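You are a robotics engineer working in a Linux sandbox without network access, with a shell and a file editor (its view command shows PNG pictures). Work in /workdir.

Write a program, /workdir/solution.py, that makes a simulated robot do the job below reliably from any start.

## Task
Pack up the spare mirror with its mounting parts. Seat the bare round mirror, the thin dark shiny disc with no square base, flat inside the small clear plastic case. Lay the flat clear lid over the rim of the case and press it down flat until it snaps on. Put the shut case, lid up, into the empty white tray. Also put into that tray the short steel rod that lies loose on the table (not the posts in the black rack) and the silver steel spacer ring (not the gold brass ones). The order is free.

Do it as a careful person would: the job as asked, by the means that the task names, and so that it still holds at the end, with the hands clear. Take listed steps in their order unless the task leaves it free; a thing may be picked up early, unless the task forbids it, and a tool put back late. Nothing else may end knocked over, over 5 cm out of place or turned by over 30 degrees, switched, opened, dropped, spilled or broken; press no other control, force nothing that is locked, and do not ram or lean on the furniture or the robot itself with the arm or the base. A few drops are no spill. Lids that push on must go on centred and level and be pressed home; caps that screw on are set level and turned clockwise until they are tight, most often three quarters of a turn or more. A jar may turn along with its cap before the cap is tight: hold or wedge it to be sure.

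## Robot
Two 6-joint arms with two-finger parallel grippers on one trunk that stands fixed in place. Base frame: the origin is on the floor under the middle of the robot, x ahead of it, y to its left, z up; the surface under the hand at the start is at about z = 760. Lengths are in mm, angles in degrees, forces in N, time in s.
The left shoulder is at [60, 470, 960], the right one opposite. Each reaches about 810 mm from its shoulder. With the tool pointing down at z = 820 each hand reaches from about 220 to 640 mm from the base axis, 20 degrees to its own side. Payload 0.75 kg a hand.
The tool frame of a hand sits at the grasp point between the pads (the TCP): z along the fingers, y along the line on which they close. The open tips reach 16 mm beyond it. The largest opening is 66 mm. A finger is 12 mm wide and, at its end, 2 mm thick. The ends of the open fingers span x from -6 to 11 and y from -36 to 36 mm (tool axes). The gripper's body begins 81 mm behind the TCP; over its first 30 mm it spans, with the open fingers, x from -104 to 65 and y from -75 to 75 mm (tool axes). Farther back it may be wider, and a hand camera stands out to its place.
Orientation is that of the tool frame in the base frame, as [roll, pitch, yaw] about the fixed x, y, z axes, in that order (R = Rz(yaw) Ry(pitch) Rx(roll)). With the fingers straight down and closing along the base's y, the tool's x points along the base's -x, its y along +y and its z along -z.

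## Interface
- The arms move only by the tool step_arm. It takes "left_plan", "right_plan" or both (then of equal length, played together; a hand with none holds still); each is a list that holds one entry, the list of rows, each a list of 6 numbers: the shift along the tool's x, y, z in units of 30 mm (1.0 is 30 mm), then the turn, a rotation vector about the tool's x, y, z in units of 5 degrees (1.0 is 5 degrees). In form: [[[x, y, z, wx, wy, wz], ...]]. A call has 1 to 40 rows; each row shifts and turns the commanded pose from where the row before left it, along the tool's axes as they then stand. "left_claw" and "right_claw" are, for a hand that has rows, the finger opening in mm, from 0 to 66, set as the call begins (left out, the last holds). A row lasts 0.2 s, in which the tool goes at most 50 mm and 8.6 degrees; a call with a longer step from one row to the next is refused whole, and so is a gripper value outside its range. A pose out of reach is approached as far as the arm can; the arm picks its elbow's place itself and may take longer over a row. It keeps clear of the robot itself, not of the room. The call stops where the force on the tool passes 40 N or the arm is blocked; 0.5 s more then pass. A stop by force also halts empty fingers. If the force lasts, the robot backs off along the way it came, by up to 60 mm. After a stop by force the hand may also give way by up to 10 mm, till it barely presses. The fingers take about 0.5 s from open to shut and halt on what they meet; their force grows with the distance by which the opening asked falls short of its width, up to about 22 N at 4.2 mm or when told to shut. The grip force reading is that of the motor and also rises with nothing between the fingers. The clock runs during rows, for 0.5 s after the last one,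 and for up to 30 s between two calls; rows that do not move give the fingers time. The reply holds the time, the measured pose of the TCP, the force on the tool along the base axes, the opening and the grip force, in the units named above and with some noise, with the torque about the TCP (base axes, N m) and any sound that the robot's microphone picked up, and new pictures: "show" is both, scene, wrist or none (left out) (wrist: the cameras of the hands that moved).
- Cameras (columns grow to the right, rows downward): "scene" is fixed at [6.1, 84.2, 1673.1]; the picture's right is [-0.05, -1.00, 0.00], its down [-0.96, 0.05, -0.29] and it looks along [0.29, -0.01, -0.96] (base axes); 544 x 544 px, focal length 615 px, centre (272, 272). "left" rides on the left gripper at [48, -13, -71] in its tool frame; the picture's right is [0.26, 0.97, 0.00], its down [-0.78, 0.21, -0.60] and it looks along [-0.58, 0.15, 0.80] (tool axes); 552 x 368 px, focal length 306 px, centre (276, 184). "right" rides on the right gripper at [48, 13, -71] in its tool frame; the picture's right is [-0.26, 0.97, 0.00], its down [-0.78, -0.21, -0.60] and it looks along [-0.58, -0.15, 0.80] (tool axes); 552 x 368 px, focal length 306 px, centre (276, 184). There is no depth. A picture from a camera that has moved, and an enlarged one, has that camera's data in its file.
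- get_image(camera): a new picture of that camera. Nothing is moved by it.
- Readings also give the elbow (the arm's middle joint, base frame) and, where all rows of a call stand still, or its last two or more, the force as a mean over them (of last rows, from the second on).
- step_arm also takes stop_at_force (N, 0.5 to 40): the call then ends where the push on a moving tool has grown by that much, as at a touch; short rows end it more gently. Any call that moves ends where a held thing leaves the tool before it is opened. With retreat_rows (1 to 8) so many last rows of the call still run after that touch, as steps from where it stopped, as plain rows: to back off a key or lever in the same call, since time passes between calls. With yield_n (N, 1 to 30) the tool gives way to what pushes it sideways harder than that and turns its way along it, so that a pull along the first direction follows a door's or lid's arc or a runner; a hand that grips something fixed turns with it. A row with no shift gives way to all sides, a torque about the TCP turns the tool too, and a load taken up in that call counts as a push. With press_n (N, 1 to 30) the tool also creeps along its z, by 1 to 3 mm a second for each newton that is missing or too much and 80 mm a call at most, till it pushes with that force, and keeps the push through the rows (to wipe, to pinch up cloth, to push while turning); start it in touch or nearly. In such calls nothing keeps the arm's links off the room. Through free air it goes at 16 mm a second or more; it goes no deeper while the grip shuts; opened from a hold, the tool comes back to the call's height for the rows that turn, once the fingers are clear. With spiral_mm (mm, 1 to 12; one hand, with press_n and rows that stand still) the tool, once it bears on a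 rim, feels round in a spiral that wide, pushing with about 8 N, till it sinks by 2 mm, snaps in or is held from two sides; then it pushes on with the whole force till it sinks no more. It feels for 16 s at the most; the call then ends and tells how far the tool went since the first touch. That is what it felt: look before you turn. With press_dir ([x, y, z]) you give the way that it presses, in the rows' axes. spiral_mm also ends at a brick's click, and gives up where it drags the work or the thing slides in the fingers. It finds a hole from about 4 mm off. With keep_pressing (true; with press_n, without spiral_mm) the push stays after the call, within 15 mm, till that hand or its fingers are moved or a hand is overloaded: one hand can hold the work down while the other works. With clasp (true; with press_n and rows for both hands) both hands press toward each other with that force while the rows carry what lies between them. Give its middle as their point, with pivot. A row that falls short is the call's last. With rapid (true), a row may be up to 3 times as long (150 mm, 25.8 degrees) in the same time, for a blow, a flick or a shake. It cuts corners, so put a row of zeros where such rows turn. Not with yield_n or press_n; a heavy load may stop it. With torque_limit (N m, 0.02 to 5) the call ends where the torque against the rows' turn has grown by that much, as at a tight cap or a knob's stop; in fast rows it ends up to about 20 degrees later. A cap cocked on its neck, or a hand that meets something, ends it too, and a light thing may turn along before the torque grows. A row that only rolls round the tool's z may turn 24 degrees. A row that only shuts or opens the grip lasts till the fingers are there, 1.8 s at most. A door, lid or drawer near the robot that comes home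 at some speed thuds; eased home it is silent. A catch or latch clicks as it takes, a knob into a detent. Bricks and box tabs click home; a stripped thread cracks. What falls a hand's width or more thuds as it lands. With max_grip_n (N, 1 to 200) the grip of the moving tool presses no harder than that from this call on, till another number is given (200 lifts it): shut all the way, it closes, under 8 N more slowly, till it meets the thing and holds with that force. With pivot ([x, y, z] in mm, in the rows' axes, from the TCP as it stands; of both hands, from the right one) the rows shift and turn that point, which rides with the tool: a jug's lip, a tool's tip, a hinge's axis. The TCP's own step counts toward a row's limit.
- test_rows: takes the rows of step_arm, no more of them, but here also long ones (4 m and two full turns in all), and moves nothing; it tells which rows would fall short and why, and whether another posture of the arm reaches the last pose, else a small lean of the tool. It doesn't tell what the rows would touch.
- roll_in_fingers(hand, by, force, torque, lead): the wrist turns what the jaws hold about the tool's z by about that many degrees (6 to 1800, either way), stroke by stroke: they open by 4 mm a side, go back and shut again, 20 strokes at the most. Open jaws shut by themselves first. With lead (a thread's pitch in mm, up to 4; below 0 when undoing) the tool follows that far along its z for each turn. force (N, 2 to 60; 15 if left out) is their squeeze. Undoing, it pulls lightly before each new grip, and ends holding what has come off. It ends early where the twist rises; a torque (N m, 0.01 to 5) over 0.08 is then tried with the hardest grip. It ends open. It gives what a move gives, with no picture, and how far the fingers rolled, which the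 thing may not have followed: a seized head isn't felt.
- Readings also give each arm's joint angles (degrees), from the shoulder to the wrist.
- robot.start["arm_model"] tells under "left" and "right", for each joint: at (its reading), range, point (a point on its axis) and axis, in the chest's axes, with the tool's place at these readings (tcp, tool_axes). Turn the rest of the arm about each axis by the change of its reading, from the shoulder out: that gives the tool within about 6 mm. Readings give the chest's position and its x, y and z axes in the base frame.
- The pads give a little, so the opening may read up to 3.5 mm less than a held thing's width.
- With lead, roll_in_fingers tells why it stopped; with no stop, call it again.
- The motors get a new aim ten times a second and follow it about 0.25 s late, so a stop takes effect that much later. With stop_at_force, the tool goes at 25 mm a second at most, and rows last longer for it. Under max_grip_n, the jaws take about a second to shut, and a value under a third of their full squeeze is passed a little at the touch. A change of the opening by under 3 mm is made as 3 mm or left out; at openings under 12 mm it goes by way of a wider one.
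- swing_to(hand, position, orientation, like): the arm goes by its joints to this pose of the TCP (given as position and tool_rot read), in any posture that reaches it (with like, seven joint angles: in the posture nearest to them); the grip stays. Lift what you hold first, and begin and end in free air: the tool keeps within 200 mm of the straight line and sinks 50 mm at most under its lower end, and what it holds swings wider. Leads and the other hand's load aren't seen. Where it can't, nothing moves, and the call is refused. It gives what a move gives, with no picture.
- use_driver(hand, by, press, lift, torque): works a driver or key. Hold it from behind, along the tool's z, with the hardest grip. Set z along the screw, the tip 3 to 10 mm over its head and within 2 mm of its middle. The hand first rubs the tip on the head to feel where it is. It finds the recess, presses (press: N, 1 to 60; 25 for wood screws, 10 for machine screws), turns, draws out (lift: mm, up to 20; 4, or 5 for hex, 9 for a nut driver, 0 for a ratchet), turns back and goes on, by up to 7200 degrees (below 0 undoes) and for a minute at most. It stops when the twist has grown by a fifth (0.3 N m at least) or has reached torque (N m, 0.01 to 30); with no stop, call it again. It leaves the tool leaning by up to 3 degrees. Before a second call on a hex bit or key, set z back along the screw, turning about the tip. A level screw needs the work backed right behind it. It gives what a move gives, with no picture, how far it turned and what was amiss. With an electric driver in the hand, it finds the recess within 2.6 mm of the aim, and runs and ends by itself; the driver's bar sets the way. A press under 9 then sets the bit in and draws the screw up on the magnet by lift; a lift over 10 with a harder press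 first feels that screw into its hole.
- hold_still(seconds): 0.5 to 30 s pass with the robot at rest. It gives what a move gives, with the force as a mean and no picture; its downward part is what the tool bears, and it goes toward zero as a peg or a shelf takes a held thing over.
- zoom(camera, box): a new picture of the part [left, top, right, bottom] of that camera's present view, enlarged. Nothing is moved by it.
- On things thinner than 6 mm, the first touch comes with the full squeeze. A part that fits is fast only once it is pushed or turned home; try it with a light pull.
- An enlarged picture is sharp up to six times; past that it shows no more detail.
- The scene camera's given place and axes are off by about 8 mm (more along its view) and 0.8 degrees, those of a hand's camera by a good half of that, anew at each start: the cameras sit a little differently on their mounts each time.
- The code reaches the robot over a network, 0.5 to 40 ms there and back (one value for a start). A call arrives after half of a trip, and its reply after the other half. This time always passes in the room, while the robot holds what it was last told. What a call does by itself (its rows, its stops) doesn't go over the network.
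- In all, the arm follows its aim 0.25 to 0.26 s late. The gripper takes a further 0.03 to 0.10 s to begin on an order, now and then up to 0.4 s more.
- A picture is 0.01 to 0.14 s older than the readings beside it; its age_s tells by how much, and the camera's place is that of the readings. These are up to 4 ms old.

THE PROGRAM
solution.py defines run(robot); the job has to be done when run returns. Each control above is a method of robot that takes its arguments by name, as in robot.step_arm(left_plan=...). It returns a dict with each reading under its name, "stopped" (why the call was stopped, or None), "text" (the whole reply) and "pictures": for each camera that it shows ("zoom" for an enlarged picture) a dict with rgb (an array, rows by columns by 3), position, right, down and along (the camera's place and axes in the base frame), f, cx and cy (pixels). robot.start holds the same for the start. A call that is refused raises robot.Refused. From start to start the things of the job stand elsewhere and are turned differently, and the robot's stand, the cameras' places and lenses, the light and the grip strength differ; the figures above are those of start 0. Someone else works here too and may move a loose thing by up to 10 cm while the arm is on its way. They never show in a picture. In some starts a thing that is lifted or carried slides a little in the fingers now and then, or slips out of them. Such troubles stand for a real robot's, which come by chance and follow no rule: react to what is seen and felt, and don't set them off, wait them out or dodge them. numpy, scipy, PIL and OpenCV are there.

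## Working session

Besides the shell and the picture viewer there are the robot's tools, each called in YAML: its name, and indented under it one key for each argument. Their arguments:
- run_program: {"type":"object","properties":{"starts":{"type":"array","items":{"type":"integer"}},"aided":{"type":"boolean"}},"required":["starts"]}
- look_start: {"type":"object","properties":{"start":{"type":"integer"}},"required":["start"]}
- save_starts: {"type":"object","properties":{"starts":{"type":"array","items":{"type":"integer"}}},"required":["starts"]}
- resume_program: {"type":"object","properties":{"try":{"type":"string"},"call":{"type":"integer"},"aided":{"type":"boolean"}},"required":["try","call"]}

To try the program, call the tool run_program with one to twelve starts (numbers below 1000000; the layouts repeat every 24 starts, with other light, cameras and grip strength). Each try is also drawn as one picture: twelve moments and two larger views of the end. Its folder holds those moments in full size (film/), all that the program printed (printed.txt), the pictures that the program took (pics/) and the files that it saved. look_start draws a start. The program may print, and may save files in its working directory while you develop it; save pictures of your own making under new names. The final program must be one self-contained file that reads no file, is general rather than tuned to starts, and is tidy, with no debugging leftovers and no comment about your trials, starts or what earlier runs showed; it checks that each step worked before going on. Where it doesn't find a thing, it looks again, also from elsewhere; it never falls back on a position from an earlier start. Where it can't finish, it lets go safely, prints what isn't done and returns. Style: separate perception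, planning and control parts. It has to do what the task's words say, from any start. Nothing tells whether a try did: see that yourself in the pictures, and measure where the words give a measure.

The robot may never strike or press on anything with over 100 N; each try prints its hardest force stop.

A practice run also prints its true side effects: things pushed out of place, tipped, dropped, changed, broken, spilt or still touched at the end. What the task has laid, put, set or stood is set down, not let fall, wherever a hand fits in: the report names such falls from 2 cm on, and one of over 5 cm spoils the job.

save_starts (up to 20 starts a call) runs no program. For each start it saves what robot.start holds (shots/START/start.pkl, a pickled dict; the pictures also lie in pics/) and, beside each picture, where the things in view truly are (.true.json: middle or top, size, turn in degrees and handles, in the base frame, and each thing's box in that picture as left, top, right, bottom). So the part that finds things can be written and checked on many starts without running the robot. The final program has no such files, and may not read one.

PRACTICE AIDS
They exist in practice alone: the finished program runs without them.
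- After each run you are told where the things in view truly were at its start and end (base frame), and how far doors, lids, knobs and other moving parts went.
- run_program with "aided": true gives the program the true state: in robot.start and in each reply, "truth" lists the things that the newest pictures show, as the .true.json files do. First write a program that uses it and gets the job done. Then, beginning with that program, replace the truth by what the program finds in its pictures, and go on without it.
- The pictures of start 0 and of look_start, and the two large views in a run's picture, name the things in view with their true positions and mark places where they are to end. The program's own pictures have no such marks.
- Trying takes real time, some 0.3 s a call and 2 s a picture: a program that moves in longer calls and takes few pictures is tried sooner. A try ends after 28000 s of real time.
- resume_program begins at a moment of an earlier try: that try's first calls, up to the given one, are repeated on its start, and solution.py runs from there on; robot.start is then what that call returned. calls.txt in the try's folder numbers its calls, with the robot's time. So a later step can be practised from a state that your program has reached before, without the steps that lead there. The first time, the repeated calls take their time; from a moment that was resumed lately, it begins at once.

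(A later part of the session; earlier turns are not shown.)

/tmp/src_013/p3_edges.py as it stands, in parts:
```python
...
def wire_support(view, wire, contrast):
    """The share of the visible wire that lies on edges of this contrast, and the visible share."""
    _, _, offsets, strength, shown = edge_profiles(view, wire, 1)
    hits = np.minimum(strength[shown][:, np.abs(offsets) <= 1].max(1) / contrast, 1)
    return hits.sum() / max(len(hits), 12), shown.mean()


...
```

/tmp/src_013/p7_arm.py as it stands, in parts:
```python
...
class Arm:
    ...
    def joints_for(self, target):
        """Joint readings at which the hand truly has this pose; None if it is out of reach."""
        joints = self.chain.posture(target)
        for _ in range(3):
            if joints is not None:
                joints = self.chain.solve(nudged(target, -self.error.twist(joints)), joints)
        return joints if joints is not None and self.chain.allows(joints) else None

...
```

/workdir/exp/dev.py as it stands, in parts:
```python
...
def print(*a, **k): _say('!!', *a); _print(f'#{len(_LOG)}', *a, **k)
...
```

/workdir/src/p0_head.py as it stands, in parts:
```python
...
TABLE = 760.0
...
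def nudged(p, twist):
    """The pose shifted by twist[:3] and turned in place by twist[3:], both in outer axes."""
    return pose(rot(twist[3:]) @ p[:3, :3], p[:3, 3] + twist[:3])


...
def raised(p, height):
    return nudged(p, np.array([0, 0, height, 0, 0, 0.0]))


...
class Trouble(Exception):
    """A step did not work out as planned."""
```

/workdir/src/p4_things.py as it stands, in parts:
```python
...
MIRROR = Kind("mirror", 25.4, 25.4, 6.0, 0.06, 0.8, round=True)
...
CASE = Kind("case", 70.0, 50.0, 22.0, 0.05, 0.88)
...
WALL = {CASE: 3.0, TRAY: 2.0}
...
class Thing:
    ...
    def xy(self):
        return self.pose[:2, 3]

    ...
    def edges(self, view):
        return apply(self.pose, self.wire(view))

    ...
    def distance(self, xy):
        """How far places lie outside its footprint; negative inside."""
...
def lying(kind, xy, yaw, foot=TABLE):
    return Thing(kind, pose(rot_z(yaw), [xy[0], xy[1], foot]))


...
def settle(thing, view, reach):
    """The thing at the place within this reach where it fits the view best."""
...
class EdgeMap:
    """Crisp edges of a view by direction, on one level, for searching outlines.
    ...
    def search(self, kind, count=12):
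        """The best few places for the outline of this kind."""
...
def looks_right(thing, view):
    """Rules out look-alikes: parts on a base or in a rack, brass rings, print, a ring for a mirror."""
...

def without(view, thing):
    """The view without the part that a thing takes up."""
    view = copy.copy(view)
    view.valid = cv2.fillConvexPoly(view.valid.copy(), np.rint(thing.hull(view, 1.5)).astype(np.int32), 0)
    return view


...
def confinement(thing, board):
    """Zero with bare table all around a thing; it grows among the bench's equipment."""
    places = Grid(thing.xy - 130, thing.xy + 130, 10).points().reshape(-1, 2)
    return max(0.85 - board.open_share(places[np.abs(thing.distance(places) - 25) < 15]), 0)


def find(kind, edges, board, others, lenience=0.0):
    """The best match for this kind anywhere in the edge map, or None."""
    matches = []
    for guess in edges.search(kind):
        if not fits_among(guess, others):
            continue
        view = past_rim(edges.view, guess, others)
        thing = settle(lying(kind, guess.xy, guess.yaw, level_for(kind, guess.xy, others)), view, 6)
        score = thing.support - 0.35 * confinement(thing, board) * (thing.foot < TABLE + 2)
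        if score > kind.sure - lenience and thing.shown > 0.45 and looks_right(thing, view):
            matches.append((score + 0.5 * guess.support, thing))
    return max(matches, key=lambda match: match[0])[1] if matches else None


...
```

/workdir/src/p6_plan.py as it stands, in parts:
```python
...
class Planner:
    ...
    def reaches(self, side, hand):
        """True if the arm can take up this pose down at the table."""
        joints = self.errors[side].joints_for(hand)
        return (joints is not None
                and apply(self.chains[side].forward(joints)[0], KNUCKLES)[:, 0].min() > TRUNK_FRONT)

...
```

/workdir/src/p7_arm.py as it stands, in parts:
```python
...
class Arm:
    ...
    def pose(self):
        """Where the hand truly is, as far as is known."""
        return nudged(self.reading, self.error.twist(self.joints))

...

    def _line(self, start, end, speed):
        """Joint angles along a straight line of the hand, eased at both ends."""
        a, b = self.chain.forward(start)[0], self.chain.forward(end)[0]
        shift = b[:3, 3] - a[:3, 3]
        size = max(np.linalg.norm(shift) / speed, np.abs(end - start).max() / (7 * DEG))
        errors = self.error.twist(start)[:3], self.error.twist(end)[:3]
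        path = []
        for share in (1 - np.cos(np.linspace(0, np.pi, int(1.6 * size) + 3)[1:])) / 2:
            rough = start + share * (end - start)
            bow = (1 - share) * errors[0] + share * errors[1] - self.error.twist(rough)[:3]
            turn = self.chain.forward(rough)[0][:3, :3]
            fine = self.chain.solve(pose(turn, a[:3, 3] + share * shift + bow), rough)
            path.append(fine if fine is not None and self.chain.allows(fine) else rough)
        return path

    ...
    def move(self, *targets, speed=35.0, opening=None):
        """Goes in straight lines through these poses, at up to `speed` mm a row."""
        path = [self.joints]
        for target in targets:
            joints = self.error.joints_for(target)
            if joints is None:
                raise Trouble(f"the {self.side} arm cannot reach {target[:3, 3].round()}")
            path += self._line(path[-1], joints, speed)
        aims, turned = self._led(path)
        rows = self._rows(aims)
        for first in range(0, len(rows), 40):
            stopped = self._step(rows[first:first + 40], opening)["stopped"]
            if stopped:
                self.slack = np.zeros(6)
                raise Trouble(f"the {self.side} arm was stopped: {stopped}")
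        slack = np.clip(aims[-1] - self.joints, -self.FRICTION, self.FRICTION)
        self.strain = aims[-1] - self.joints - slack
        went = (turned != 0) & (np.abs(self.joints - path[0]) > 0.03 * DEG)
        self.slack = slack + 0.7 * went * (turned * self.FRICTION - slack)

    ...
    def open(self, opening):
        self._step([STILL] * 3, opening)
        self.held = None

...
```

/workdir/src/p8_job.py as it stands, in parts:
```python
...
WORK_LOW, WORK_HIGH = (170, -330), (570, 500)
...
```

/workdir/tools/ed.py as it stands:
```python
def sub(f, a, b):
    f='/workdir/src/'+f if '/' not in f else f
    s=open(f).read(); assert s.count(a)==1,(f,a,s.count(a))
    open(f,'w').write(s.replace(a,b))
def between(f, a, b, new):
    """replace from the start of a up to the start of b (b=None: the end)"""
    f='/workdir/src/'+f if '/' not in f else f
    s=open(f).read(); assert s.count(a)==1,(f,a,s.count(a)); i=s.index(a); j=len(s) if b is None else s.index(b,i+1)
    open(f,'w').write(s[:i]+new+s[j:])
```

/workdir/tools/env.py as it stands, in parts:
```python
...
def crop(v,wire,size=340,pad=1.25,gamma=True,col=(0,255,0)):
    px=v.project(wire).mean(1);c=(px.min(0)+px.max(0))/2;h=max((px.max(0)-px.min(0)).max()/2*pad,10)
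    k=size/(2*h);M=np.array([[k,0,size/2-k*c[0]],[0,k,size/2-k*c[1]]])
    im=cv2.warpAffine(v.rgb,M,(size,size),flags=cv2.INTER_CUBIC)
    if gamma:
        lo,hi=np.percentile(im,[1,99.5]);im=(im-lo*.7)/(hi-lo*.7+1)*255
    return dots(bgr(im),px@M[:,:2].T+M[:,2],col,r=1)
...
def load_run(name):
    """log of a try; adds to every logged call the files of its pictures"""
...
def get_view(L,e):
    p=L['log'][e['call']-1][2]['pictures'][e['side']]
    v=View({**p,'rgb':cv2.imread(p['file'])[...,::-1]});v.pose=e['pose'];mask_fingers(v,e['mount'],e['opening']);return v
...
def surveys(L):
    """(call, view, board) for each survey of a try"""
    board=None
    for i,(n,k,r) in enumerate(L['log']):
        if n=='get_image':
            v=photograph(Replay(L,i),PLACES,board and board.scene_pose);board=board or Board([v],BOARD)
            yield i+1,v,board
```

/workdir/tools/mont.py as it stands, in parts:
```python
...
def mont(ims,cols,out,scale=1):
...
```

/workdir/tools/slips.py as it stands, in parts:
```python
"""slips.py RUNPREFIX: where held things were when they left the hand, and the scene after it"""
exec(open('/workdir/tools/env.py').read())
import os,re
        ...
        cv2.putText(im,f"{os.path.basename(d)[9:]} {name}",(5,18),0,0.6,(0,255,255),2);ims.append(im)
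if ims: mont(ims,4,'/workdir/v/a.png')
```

```bash
cd /workdir && cat > /tmp/e4.py <<'EOF'
exec(open('/workdir/tools/ed.py').read())
sub('p7_arm.py','''    def _line(self, start, end, speed):''','''    def _joints_for(self, target):
        """Joint readings for a pose. Out of reach it is drawn inward, the more the higher it is."""
        inward = np.r_[self.chain.shoulder[:2] - target[:2, 3], 0, 0, 0, 0]
        leeway = max(target[2, 3] - TABLE - 20, 6) / 2 * inward / np.linalg.norm(inward)
        for share in (0, 0.25, 0.5, 1):
            joints = self.error.joints_for(nudged(target, share * leeway))
            if joints is not None:
                return joints
        raise Trouble(f"the {self.side} arm cannot reach {target[:3, 3].round()}")

    def _line(self, start, end, speed):''')
sub('p7_arm.py','''            joints = self.error.joints_for(target)
            if joints is None:
                raise Trouble(f"the {self.side} arm cannot reach {target[:3, 3].round()}")
            path += self._line(path[-1], joints, speed)
''','''            path += self._line(path[-1], self._joints_for(target), speed)
''')
sub('p6_plan.py','''        """True if the arm can take up this pose down at the table."""
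        joints = self.errors[side].joints_for(hand)
        return (joints is not None
''','''        """True if the arm can take up this pose down at the table, and rise from it."""
        joints = self.errors[side].joints_for(hand)
        return (joints is not None and self.errors[side].joints_for(raised(hand, 45)) is not None
''')
EOF
python3 /tmp/e4.py; cat > /tmp/s3.py <<'EOF'
exec(open('/workdir/tools/env.py').read())
ims=[]
L=load_run('030_start132')
e=[e for e in L['views'] if e['call']==17][0]; w=get_view(L,e); p=[s for s in L['spots'] if s['call']==17][0]['thing']; t=Thing(MIRROR,p)
ims.append(crop(w,t.edges(w),size=400,pad=4,gamma=False)); print(wire_support(w,t.edges(w),0.06),wire_support(w,t.edges(w),0.15))
c,v,b=next(surveys(L)); E=EdgeMap(v,WORK_LOW,WORK_HIGH,TABLE+10)
t=settle(lying(MIRROR,(214,134),0),E.view,6); print(t.support,t.shown,confinement(t,b),looks_right(t,E.view)); print([(g.xy.round(),round(g.support,2)) for g in E.search(MIRROR)])
ims.append(crop(E.view,t.edges(E.view),size=400,pad=3,gamma=False))
mont(ims,2,'/workdir/v/a.png')
EOF
python3 /tmp/s3.py; grep -h "spot mirror: .*,76[3-9]\.\|sees mirror: .*,76[3-9]\." runs/02[59]*/trace.txt runs/030*/trace.txt | grep -o " s[01]\.[0-9]*" | sort | uniq -c | tr '\n' ' '
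```

```text
(np.float32(0.83460885), np.float64(0.7413793103448276)) (np.float32(0.634518), np.float64(0.7413793103448276))
0.265309 0.6333333333333333 0 True
[(array([312., 126.]), np.float32(0.93)), (array([511., -50.]), np.float32(0.74)), (array([510., -91.]), np.float32(0.73)), (array([511.,  -8.]), np.float32(0.69)), (array([508., 273.]), np.float32(0.68)), (array([511.,  33.]), np.float32(0.64)), (array([500.,  -6.]), np.float32(0.63)), (array([526., 113.]), np.float32(0.63)), (array([501., 262.]), np.float32(0.63)), (array([499., -87.]), np.float32(0.62)), (array([499., -47.]), np.float32(0.6)), (array([500.,  33.]), np.float32(0.59))]
      1  s0.77       2  s0.78       1  s0.79       1  s0.80       2  s0.81       1  s0.82       3  s0.83       1  s0.84       1  s0.85       1  s0.86       2  s0.87       1  s0.88       3  s0.89       1  s0.91       1  s0.93       7  s0.94       3  s0.95       5  s0.96       6  s0.97       7  s0.98       5  s0.99      48  s1.00 
```

View /workdir/v/a.png

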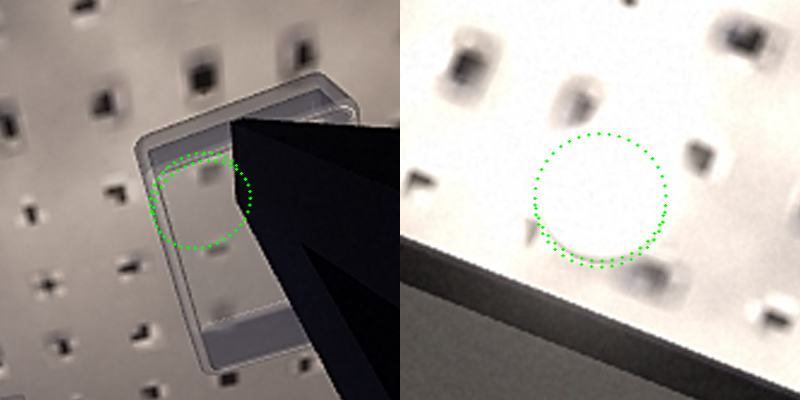

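```bash
cd /workdir && cat > /tmp/e5.py <<'EOF'
exec(open('/workdir/tools/ed.py').read())
sub('p4_things.py','''def without(view, thing):''','''def cuts_wall(thing, others):
    """True if a mirror would pass through the case's wall, whose edges can add up to a circle."""
    gaps = [other.distance(thing.xy) for other in others if other.kind is CASE]
    return thing.kind is MIRROR and any(2 - WALL[CASE] - MIRROR.width / 2 < gap < 8 for gap in gaps)


def without(view, thing):''')
sub('p4_things.py','''        score = thing.support - 0.35 * confinement(thing, board) * (thing.foot < TABLE + 2)
        if score > kind.sure - lenience and thing.shown > 0.45 and looks_right(thing, view):
''','''        score = (thing.support - 0.25 * (1 - thing.shown) * kind.round - 0.15 * cuts_wall(thing, others)
                 - 0.35 * confinement(thing, board) * (thing.foot < TABLE + 2))
        if score > kind.sure - lenience and thing.shown > 0.45 and looks_right(thing, view):
''')
EOF
python3 /tmp/e5.py; python3 /tmp/p2.py; grep -h "spot \(mirror\|spacer\)" runs/02[59]*/trace.txt runs/030*/trace.txt | grep -v NO | grep "760\.[0-9] y" | grep -o " s[01]\.[0-9]*" | sort | uniq -c | tr '\n' ' '
```

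```text
 0   63   78  |cas* l1 -4>-0 |mir r3 -45>90 |lid r1 91>-0 |cas l1 -0>-87 |spa l0 0>3 |rod l1 1>3
 1  112   78  |mir r2 0>64 |lid r1 90>-26 |cas l4 -26>-31 |spa l0 0>29 |rod l13 20>59
 2   80   77  |cas* l9 53>0 |mir r6 0>90 |lid r3 89>0 |cas l1 0>-5 |spa l0 0>55 |rod* r13 29>0L |rod l2 0>85
 3   56   78  |cas* r4 78>0 |mir r3 60>90 |lid r1 90>0 |cas l0 0>-25 |spa l0 -45>35 |rod l4 84>65
 4   27   78  |cas* r5 18>0 |mir r4 15>90 |lid r1 91>0 |cas l1 0>-77 |spa l1 60>13 |rod l3 -83>13
 5   83   78  |cas* r7 67>30L |mir r2 -45>-60 |lid r1 90>30 |cas l1 30>68 |spa l1 0>68 |rod l4 -10>-22
 6   99   78  |cas* r5 87>0 |mir r3 -45>90 |lid r1 90>0 |cas l1 0>78 |spa l2 0>-57 |rod l6 14>-12
 7   61   48  |cas* r4 -66>60 |mir r2 0>-30 |lid r1 91>60 |cas l2 60>22 |spa l0 0>-53 |rod* r5 -26>-30 |rod l2 -30>-68
 8  127   78  |cas* l1 -61>30 |mir r2 0>-60 |lid r1 90>30 |cas l1 30>-91 |spa l0 0>-1 |rod l12 27>-1
 9  154   56  |cas* l4 71>60 |mir r2 0>-30 |lid r1 90>60 |cas l0 60>51 |spa l0 0>-39 |rod* r10 48>60 |rod l1 60>-39
10   59   78  |cas* l1 -91>-0 |mir r3 0>90 |lid r1 90>-0 |cas l2 -0>86 |spa l1 0>56 |rod l12 -34>86
11   49   75  |cas* r18 -49>60 |mir r2 0>-30 |lid r1 90>60 |cas l1 60>82 |spa l1 0>-38 |rod l9 49>-8
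12  104   78  |mir l3 0>-83 |lid r2 90>7 |cas l1 7>-85 |spa l1 0>5 |rod l6 83>5
13  102   78  |cas* l4 -74>-0 |mir l3 0>-90 |lid r1 90>-0 |cas l0 -0>-20 |spa l0 0>40 |rod l2 83>70
14  143   78  |cas* r1 89>0 |mir r3 0>90 |lid r1 90>0 |cas l0 0>-57 |spa l0 0>33 |rod* r5 48>60 |rod l1 60>33
15   51   78  |cas* r1 -59>90 |mir r2 0>-0 |lid r2 89>90 |cas l1 -90>-30 |spa l0 45>30 |rod l18 -43>60L
16  123   78  |cas* l8 -28>-30 |mir r2 0>60 |lid r1 90>-30 |cas l2 -30>83 |spa l1 0>-7 |rod l2 77>-7
17  132   78  |cas* l8 -6>-30 |mir l4 45>60 |lid r1 90>-30 |cas l2 -30>76 |spa l0 0>-14 |rod l10 29>-14
18   46   78  |mir l6 0>71 |lid r5 90>-19 |cas l6 -19>8 |spa l0 -60>-52 |rod l7 -62>-82
19   71   78  |cas* r21 -2>30L |mir r7 -45>-60 |lid r1 90>30 |cas l4 30>-5 |spa l2 0>-5 |rod l10 18>-5
20   29   78  |cas* r10 -17>90 |mir r2 -45>-0 |lid r3 90>90 |cas l3 -90>-35 |spa l0 0>25 |rod l1 -32>55
21   86   78  |cas* r1 79>30 |mir l3 -30>-60 |lid r1 90>30 |cas l1 30>-94 |spa* r0 0>0 |spa l1 0>41 |rod* r11 13>0 |rod l4 0>-4
22   45   78  |cas* r21 51>-30L |mir r2 30>60 |lid r1 90>-30 |cas l1 -30>-87 |spa l0 0>3 |rod l1 -48>3
23  154   78  |cas* r3 90>0 |mir r3 -60>90 |lid r1 91>0 |cas l2 0>-61 |spa l0 -0>29 |rod l14 -66>29L
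      1  s0.81       1  s0.82       1  s0.86       1  s0.88       1  s0.92       1  s0.96       5  s0.97      30  s0.98      13  s0.99      58  s1.00 
```

```bash
cd /workdir && ls && cat tools/build.sh && wc -l src/*.py && ls runs | tail -20; df -h . | tail -1
```

```text
__pycache__
exp
pics
runs
shots
solution.py
src
start0
tools
v
#!/bin/bash
# build.sh extra.py...: solution.py = src + extras
cd /workdir; cat src/p*.py "$@" > solution.py; python3 -m py_compile solution.py && wc -l solution.py
   81 src/p0_head.py
  138 src/p1_view.py
  141 src/p2_board.py
  105 src/p3_edges.py
  425 src/p4_things.py
  187 src/p5_hand.py
  275 src/p6_plan.py
  196 src/p7_arm.py
  427 src/p8_job.py
 1975 total
029_start112
029_start113
029_start114
029_start115
029_start116
029_start117
029_start118
029_start119
030_start120
030_start121
030_start122
030_start123
030_start124
030_start125
030_start126
030_start131
030_start132
030_start139
030_start140
030_start142
/dev/vda        252G  4.5G   77G   6% /
```

```bash
cd /workdir && tools/build.sh exp/dev.py && cat src/p0_head.py src/p1_view.py src/p2_board.py src/p3_edges.py
```

```text
2069 solution.py
"""Pack the spare mirror in its case and put case, rod and spacer ring into the tray.

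Lengths are in mm and angles in radians unless a name or comment says otherwise.
"""
import copy
import itertools
from collections import Counter
from dataclasses import dataclass, replace

import cv2
import numpy as np
from scipy import ndimage
from scipy.spatial import cKDTree
from scipy.spatial.transform import Rotation

TABLE = 760.0
TRUNK_FRONT, TRUNK_TOP = 188.0, 840.0  # the robot's trunk, with a margin in x, next to the table
HOLE_PITCH = 25.0
TILE = 290.0  # stretch of table in one enlargement
DEG = np.pi / 180


# --------------------------------------------------------------------------------------
# Geometry
# --------------------------------------------------------------------------------------

def rot(vector):
    return Rotation.from_rotvec(vector).as_matrix()


def rotvec(matrix):
    return Rotation.from_matrix(matrix).as_rotvec()


def rot_z(angle):
    c, s = np.cos(angle), np.sin(angle)
    return np.array([[c, -s, 0], [s, c, 0], [0, 0, 1.0]])


def pose(rotation, position):
    out = np.eye(4)
    out[:3, :3], out[:3, 3] = rotation, position
    return out


def inverse(p):
    return pose(p[:3, :3].T, -p[:3, :3].T @ p[:3, 3])


def apply(p, points):
    return np.asarray(points, float) @ p[:3, :3].T + p[:3, 3]


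def nudged(p, twist):
    """The pose shifted by twist[:3] and turned in place by twist[3:], both in outer axes."""
    return pose(rot(twist[3:]) @ p[:3, :3], p[:3, 3] + twist[:3])


def twist_between(a, b):
    return np.r_[b[:3, 3] - a[:3, 3], rotvec(b[:3, :3] @ a[:3, :3].T)]


def heading(p):
    return np.arctan2(p[..., 1, 0], p[..., 0, 0])


def raised(p, height):
    return nudged(p, np.array([0, 0, height, 0, 0, 0.0]))


def wrap(angle, period=2 * np.pi):
    return (angle + period / 2) % period - period / 2


def at_height(xy, z):
    xy = np.asarray(xy, float)
    return np.concatenate([xy, np.full(xy.shape[:-1] + (1,), float(z))], -1)


class Trouble(Exception):
    """A step did not work out as planned."""


# --------------------------------------------------------------------------------------
# Perception: pictures and the hole grid of the table
# --------------------------------------------------------------------------------------

class View:
    """A picture with its camera. `pose` has the picture's right, down and along as axes."""

    def __init__(self, picture):
        axes = np.column_stack([picture["right"], picture["down"], picture["along"]])
        self.pose = pose(Rotation.from_matrix(axes).as_matrix(), picture["position"])
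        self.f = float(picture["f"])
        self.centre = np.array([picture["cx"], picture["cy"]]) - 0.5
        self.rgb = np.asarray(picture["rgb"], np.float32)
        self.tone = np.log(self.rgb + 25)
        self.valid = np.ones(self.rgb.shape[:2], np.uint8)

    @property
    def eye(self):
        return self.pose[:3, 3]

    def project(self, points, camera=None):
        local = apply(inverse(self.pose if camera is None else camera), points)
        return self.centre + self.f * local[..., :2] / np.maximum(local[..., 2:], 1.0)

    def on_plane(self, pixels, z, camera=None):
        camera = self.pose if camera is None else camera
        rays = at_height((np.asarray(pixels, float) - self.centre) / self.f, 1) @ camera[:3, :3].T
        return camera[:2, 3] + rays[..., :2] * (z - camera[2, 3]) / np.minimum(rays[..., 2:], -1e-3)

    def pixels_per_mm(self, point):
        return self.f / np.maximum((np.asarray(point) - self.eye) @ self.pose[:3, 2], 1.0)

    def shows(self, pixels, margin=2):
        rows, cols = self.valid.shape
        u, v = np.rint(pixels[..., 0]).astype(int), np.rint(pixels[..., 1]).astype(int)
        inside = (u >= margin) & (v >= margin) & (u < cols - margin) & (v < rows - margin)
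        return inside & (self.valid[np.clip(v, 0, rows - 1), np.clip(u, 0, cols - 1)] > 0)

    def past_trunk(self):
        """This view, which is from well above, without the part that the robot's trunk takes up."""
        view, pixels = copy.copy(self), np.indices(self.valid.shape[::-1]).T
        view.valid = self.valid * (self.on_plane(pixels, TRUNK_TOP)[..., 0] > TRUNK_FRONT)
        return view

    def flatten(self, grid, z):
        """The picture as seen from straight above on the level z, and where it is valid."""
        pixels = self.project(at_height(grid.points(), z)).astype(np.float32)
        image = cv2.remap(self.rgb, pixels, None, cv2.INTER_LINEAR, borderMode=cv2.BORDER_REPLICATE)
        return image, self.shows(pixels)


class Grid:
    """A raster over the table: rows run along x, columns along y."""

    def __init__(self, low, high, step):
        self.low, self.step = np.array(low, float), step
        self.shape = tuple(np.ceil((np.array(high) - self.low) / step).astype(int))

    def points(self):
        return self.place(np.moveaxis(np.indices(self.shape), 0, -1))

    def place(self, index):
        return self.low + self.step * np.asarray(index, float)

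    def index(self, xy):
        return (np.asarray(xy, float) - self.low) / self.step


def blur(image, sigma):
    return cv2.GaussianBlur(image, (0, 0), sigma)


def disc(radius):
    size = 2 * int(round(radius)) + 1
    return cv2.getStructuringElement(cv2.MORPH_ELLIPSE, (size, size))


def find_holes(view, grid):
    """Pixels and looks (small patches) of the tapped holes that a view shows on the grid."""
    image, valid = view.flatten(grid, TABLE)
    grey = blur(np.log(image[..., :2].mean(2) + 8), 0.7 / grid.step)
    bright = cv2.morphologyEx(grey, cv2.MORPH_CLOSE, disc(7 / grid.step))
    depth = bright - grey
    smooth = blur(depth, 1.5 / grid.step)
    reach = int(round(6 / grid.step))
    usable = cv2.erode(valid.astype(np.uint8), disc(reach + 1), borderValue=0) > 0
    peaks = (smooth == cv2.dilate(smooth, disc(9 / grid.step))) & (smooth > 0.18)
    offsets = np.moveaxis(np.indices((2 * reach + 1,) * 2), 0, -1) - reach
    places = []
    for i, j in np.argwhere(peaks & usable & (bright > np.log(40))):
        patch = depth[i - reach:i + reach + 1, j - reach:j + reach + 1]
        weight = np.maximum(patch - 0.55 * smooth[i, j], 0)
        middle = np.tensordot(weight, offsets, 2) / weight.sum()
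        area = np.count_nonzero(weight) * grid.step ** 2
        if area < 85 and np.abs(middle).max() * grid.step < 2:
            places.append(grid.place(middle + (i, j)))
    places = np.reshape(places, (-1, 2))
    around = Grid((-4.5, -4.5), (4.6, 4.6), 1.5).points().reshape(-1, 2)
    looks = ndimage.map_coordinates(depth, grid.index(places[:, None] + around).T, order=1).T
    return view.project(at_height(places, TABLE)), looks / (looks.mean(1, keepdims=True) + 0.15)


def photograph(robot, places, camera=None):
    """A scene view that is pieced together from enlargements over these places of the table."""
    whole = robot.get_image(camera="scene")["pictures"]["scene"]
    view = View(whole)
    view.pose = view.pose if camera is None else camera
    rows, cols = view.valid.shape
    points = at_height(places, TABLE + 10)
    side = int(min(rows, cols, TILE * np.median(view.pixels_per_mm(points))))
    scale = cols / side
    rgb = cv2.resize(view.rgb, None, fx=scale, fy=scale, interpolation=cv2.INTER_CUBIC)
    centre = scale * np.array([whole["cx"], whole["cy"]])
    pixels = view.project(points)
    pixels = pixels[view.shows(pixels, 4)]
    corners = np.stack(np.meshgrid(np.linspace(0, cols - side, 40), np.linspace(0, rows - side, 40)),
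                       -1).reshape(-1, 2).astype(int)
    while len(pixels):
        spare = side / 2 - 2 - np.abs(pixels - corners[:, None] - side / 2).max(2)
        outermost = np.linalg.norm(pixels - pixels.mean(0), axis=1).argmax()
        gain = ((spare >= 0) * (1 + 0.01 * np.sqrt(np.abs(spare)))).sum(1)
        best = (gain * (spare[:, outermost] >= 0)).argmax()
        left, top = (int(x) for x in corners[best])
        tile = robot.zoom(camera="scene", box=[left, top, left + side, top + side])["pictures"]["zoom"]
        ratio = scale * whole["f"] / tile["f"]
        shift = centre - 0.5 - ratio * (np.array([tile["cx"], tile["cy"]]) - 0.5)
        matrix, size = np.column_stack([ratio * np.eye(2), shift]), rgb.shape[1::-1]
        inner = np.pad(np.ones(np.subtract(tile["rgb"].shape[:2], 10), np.float32), 5)
        share = blur(cv2.warpAffine(inner, matrix, size), 1.5)[..., None]
        rgb += share * (cv2.warpAffine(np.float32(tile["rgb"]), matrix, size, flags=cv2.INTER_CUBIC,
                                       borderMode=cv2.BORDER_REPLICATE) - rgb)
        pixels = pixels[(spare[best] < 0) & (np.arange(len(pixels)) != outermost)]
    sharp = View({**whole, "rgb": np.clip(rgb, 0, 255), "f": scale * whole["f"],
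                  "cx": centre[0], "cy": centre[1]})
    sharp.pose = view.pose
    return sharp


def gauss_newton(residuals, start, steps, rounds=3):
    """Least squares with numeric derivatives. Returns the solution and its covariance."""
    x = np.array(start, float)
    for _ in range(rounds):
        r = residuals(x)
        jac = np.column_stack([(residuals(x + d) - r) / d.sum() for d in np.diag(steps)])
        cov = np.linalg.inv(jac.T @ jac)
        x -= cov @ (jac.T @ r)
    return x, cov


TWIST_STEPS = np.r_[[1e-2] * 3, [1e-4] * 3]


class Board:
    """The table's hole grid, mapped by the scene camera; it locates the hand cameras."""

    def __init__(self, views, grid):
        """Maps the holes, and corrects the given views, which all share one camera."""
        found = [find_holes(view, grid) for view in views]
        seen = np.vstack([view.on_plane(pixels, TABLE) for view, (pixels, _) in zip(views, found)])
        looks = np.vstack([look for _, look in found])
        if len(seen) < 40:
            raise Trouble("the scene camera does not show the table's holes")
        links = seen[cKDTree(seen).query_pairs(1.1 * HOLE_PITCH, output_type="ndarray")]
        links = (links[:, 0] - links[:, 1]) @ [1, 1j]
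        turn = np.angle((links[np.abs(links) > 0.9 * HOLE_PITCH] ** 4).sum()) / 4
        self.axes, self.origin = HOLE_PITCH * rot_z(turn)[:2, :2], np.zeros(2)
        self.holes, self.no_look = {}, np.full(looks.shape[1], np.nan)
        middle = np.median(seen, 0)
        self.origin = self._phase(seen[np.linalg.norm(seen - middle, axis=1) < 90])
        first, pixels = views[0], views[0].project(at_height(seen, TABLE))
        camera, good, _ = self._fit(first, pixels, first.pose, middle, (90, 160, 260, 700, 700))
        drift = (first.on_plane(pixels[good], TABLE, camera) - seen[good]).mean(0)
        shift = 0.3 * drift + 0.7 * (camera[:2, 3] - first.eye[:2])
        self.origin = self.origin - shift
        self.scene_pose = nudged(camera, np.r_[-shift, 0, 0, 0, 0])
        places = first.on_plane(pixels[good], TABLE, self.scene_pose)
        for view in views:
            view.pose = self.scene_pose
        groups = {}
        for node, place, look in zip(self._nodes(places), places, looks[good]):
            groups.setdefault(tuple(node), []).append([*place, *look])
        self.holes = {node: np.mean(group, 0) for node, group in groups.items()}
        self.front = np.percentile(places[:, 0], 2) - HOLE_PITCH / 2  # the table's near edge

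    def _lattice(self, places):
        return (places - self.origin) @ self.axes / HOLE_PITCH ** 2

    def _nodes(self, places):
        return np.rint(self._lattice(places)).astype(int)

    def _phase(self, places):
        """The common offset of these places from the grid."""
        turns = np.exp(2j * np.pi * self._lattice(places)).sum(0)
        return self.axes @ (np.angle(turns) / (2 * np.pi))

    def _mapped(self, places):
        """Place and look of the hole nearest to each place; the look is NaN if unmapped."""
        return np.array([self.holes[node] if node in self.holes
                         else np.r_[self.origin + self.axes @ node, self.no_look]
                         for node in map(tuple, self._nodes(places))])

    def _fit(self, view, pixels, camera, seed, radii):
        """Fits the camera to the holes, growing outward from the seed."""
        start, good, spread = camera, np.zeros(len(pixels), bool), np.full(6, np.inf)
        prior = np.r_[[8.0] * 3, [4 * DEG] * 3]
        twist = np.zeros(6)
        for k, radius in enumerate(radii):
            places = view.on_plane(pixels, TABLE, camera)
            mapped = self._mapped(places)
            miss = np.linalg.norm(places - mapped[:, :2], axis=1)
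            last = k >= len(radii) - 2
            good = (np.linalg.norm(places - seed, axis=1) < radius) & (miss < (3 if last else 6))
            if good.sum() < 3:
                break
            slant = np.linalg.norm(at_height(places, TABLE) - camera[:3, 3], axis=1)
            sigma = np.hypot(np.where(np.isnan(mapped[:, 2]), 0.9, 0.25),
                             0.3 * slant ** 2 / (view.f * (camera[2, 3] - TABLE)))
            sigma = np.hypot(sigma, miss * (0.6 if last else 0.3))[good, None]

            def residuals(x):
                seen = view.on_plane(pixels[good], TABLE, nudged(start, x))
                return np.r_[((seen - mapped[good, :2]) / sigma).ravel(), x / prior]

            twist, cov = gauss_newton(residuals, twist, TWIST_STEPS, 2)
            camera, spread = nudged(start, twist), np.sqrt(np.diag(cov))
        return camera, good, spread

    def locate(self, view, doubt):
        """Corrects a hand view's pose, whose place is good to about `doubt`. True on success."""
        ahead = view.pose[:2, 2] / np.linalg.norm(view.pose[:2, 2])
        height = view.eye[2] - TABLE
        middle, half = view.eye[:2] + 0.9 * height * ahead, 60 + 1.1 * height
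        pixels, looks = find_holes(view, Grid(middle - half, middle + half, 0.75))
        if len(pixels) < 8:
            return False
        seen = view.on_plane(pixels, TABLE)
        fits = []
        for forward, side in ((0.4, 0), (0.9, 0), (0.3, -0.5), (0.3, 0.5)):
            spot = view.eye[:2] + height * (forward * ahead + side * ahead[::-1] * (-1, 1))
            near = seen[np.argsort(np.linalg.norm(seen - spot, axis=1))[:9]]
            camera = nudged(view.pose, np.r_[-self._phase(near), 0, 0, 0, 0])
            fits.append(self._fit(view, pixels, camera, near.mean(0), (50, 80, 120, 200, 400)))
            if fits[-1][1].mean() > 0.75:
                break
        camera, good, _ = max(fits, key=lambda fit: fit[1].sum())
        if good.sum() < max(8, 0.4 * len(good)):
            return False
        camera = self._right_cell(view, pixels[good], looks[good], camera, doubt)
        camera, good, spread = self._fit(view, pixels, camera, middle, (400, 400, 400))
        twist = twist_between(view.pose, camera)
        if (good.sum() < 8 or spread[3:].max() > 0.6 * DEG or np.linalg.norm(twist[3:]) > 12 * DEG
                or np.linalg.norm(twist[:3]) > 4 * doubt):
            return False
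        view.pose = camera
        return True

    def _right_cell(self, view, pixels, looks, camera, doubt):
        """Of the poses that differ by whole pitches, the one whose holes look as mapped."""
        places = view.on_plane(pixels, TABLE, camera)
        best, best_score = camera, -np.inf
        for cell in itertools.product((-2, -1, 0, 1, 2), repeat=2):
            shift = self.axes @ cell
            mapped = self._mapped(places + shift)[:, 2:]
            known = ~np.isnan(mapped[:, 0])
            score = -0.5 * np.sum((camera[:2, 3] + shift - view.eye[:2]) ** 2) / doubt ** 2
            if known.sum() >= 8:
                a, b = (x[known] - x[known].mean(0) for x in (mapped, looks))
                likeness = np.corrcoef(a.ravel(), b.ravel())[0, 1]
                score += min(known.sum(), 40) * max(likeness, 0) ** 2
            if score > best_score:
                best, best_score = nudged(camera, np.r_[shift, 0, 0, 0, 0]), score
        return best

    def open_share(self, places):
        """The share of these places at which the scene camera saw bare table."""
        places = places[places[:, 0] > self.front]
        return np.sum(~np.isnan(self._mapped(places)[:, 2])) / len(places) if len(places) else 0.0


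# --------------------------------------------------------------------------------------
# Perception: fitting wire models to edges
# --------------------------------------------------------------------------------------
# A wire is an array of short 3D strokes, shaped (n, 2, 3), along the edges of a thing.

def strokes(corners, spacing):
    """A wire along a polyline."""
    corners = np.asarray(corners, float)
    along = np.r_[0, np.cumsum(np.linalg.norm(np.diff(corners, axis=0), axis=1))]
    count = max(1, int(round(along[-1] / spacing)))
    at = (np.arange(count)[:, None] + [0.4, 0.6]) * along[-1] / count
    return np.stack([np.interp(at, along, corners[:, k]) for k in range(3)], -1)


def edge_profiles(view, wire, reach):
    """Crisp-edge strength across each stroke, with the strokes' pixels and normals."""
    ends = view.project(wire)
    middle, tangent = ends.mean(1), ends[:, 1] - ends[:, 0]
    tangent /= np.linalg.norm(tangent, axis=1, keepdims=True) + 1e-9
    normal = tangent[:, ::-1] * (1, -1)
    offsets = np.arange(-reach - 4, reach + 4.1, 0.5)
    pixels = middle[:, None] + offsets[:, None] * normal[:, None]
    tone = np.mean([cv2.remap(view.tone, (pixels + k * tangent[:, None]).astype(np.float32), None,
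                              cv2.INTER_LINEAR, borderMode=cv2.BORDER_REPLICATE)
                    for k in (-2, -1, 0, 1, 2)], 0)
    fine, coarse = (ndimage.gaussian_filter1d(tone, s, axis=1, order=1) for s in (1.2, 4.0))
    strength = np.linalg.norm(fine, axis=2) - np.linalg.norm(coarse, axis=2)
    shown = view.shows(pixels)
    return middle, normal, offsets, np.maximum(2 * strength, 0) * shown, shown[:, len(offsets) // 2]


def fit_wire(view, wire_of, doubt, slack):
    """Moves a wire model onto the edges, which lie within about `slack` mm of it.

    `wire_of(values)` builds the wire; the values start at zero and may be off by `doubt`.
    """
    values = np.zeros(len(doubt))
    for widths in ((1.0, 0.8, 0.6, 0.45), (0.35, 0.25, 0.15, 0.0, 0.0)):
        base, wire = values, wire_of(values)
        span = min(slack * float(view.pixels_per_mm(wire.mean((0, 1)))), 20)
        middle, normal, offsets, strength, shown = edge_profiles(
            view, wire, np.ceil(2 * span * widths[0]))
        jac = np.column_stack([
            ((view.project(wire_of(base + d)).mean(1) - middle) * normal).sum(1) / d.sum()
            for d in np.diag(doubt * 1e-3)])[shown]
        peaks = strength >= ndimage.maximum_filter1d(strength, 3, axis=1)
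        power = (ndimage.maximum_filter1d(peaks, 3, axis=1) * strength ** 2
                 / (0.2 * ndimage.maximum_filter1d(strength, 5, axis=1) ** 1.5 + 0.015 ** 2))[shown]
        for width in widths:
            sigma = max(width * span, 0.9)
            pull = power * np.exp(-0.5 * ((offsets - (jac @ (values - base))[:, None]) / sigma) ** 2)
            total = pull.sum(1) + 1e-9
            weight = total / (total + 0.7) / sigma ** 2
            values = base + np.linalg.solve(
                np.diag(doubt ** -2) + jac.T @ (jac * weight[:, None]),
                jac.T @ (weight * (pull @ offsets) / total) - base / doubt ** 2)
    return values


def scan_wire(view, wire_of, limits, contrast):
    """The values, tried all over a grid within these limits, that put a wire best on the edges."""
    wire = wire_of(np.zeros(len(limits)))
    pixels = view.project(wire).mean(1)
    moves = np.array([view.project(wire_of(d)).mean(1) - pixels for d in np.diag(limits)])
    sizes = np.linalg.norm(moves, axis=2)[:, view.shows(pixels)].max(1, initial=0)
    _, normal, offsets, strength, shown = edge_profiles(view, wire, np.ceil(sizes.sum()))
    counts = 2 * np.minimum(np.ceil(sizes / 1.3), 14).astype(int) + 1
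    grid = np.array(list(itertools.product(*(np.linspace(-1, 1, n) * (n > 1) for n in counts))), np.float32)
    hits = ndimage.maximum_filter1d(strength / (strength + contrast), 3, axis=1)[shown]
    index = 2 * (grid @ np.float32((moves * normal).sum(2)[:, shown]) - offsets[0])
    score = hits[np.arange(len(hits)), np.clip(np.rint(index).astype(int), 0, len(offsets) - 1)].sum(1)
    return limits * grid[np.argmax(score - 0.02 * len(hits) * (grid ** 2).sum(1))]


def wire_support(view, wire, contrast):
    """The share of the visible wire that lies on edges of this contrast, and the visible share."""
    _, _, offsets, strength, shown = edge_profiles(view, wire, 1)
    hits = np.minimum(strength[shown][:, np.abs(offsets) <= 1].max(1) / contrast, 1)
    return hits.sum() / max(len(hits), 12), shown.mean()


def box_wire(length, width, z, corner, spacing=2.0):
    """The four straight sides of a rounded rectangle, running anticlockwise."""
    a, b = length / 2, width / 2
    c, d = a - corner, b - corner
    sides = (((a, -d), (a, d)), ((c, b), (-c, b)), ((-a, d), (-a, -d)), ((-c, -b), (c, -b)))
    return np.concatenate([strokes(at_height(side, z), spacing) for side in sides])


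def circle_wire(radius, z, count=40):
    angles = (np.arange(count)[:, None] + [0.4, 0.6]) * 2 * np.pi / count
    return at_height(radius * np.stack([np.cos(angles), np.sin(angles)], -1), z)


def sideways(wire, eye):
    """Unit vectors across each stroke as the eye sees it; outward on an anticlockwise wire."""
    across = np.cross(wire[:, 1] - wire[:, 0], eye - wire[:, 0])
    return (across / np.linalg.norm(across, axis=1, keepdims=True))[:, None]


def faces(wire, eye):
    """Where the upright wall under an anticlockwise wire faces the eye."""
    return sideways(wire, eye)[:, 0, 2] < 0
```

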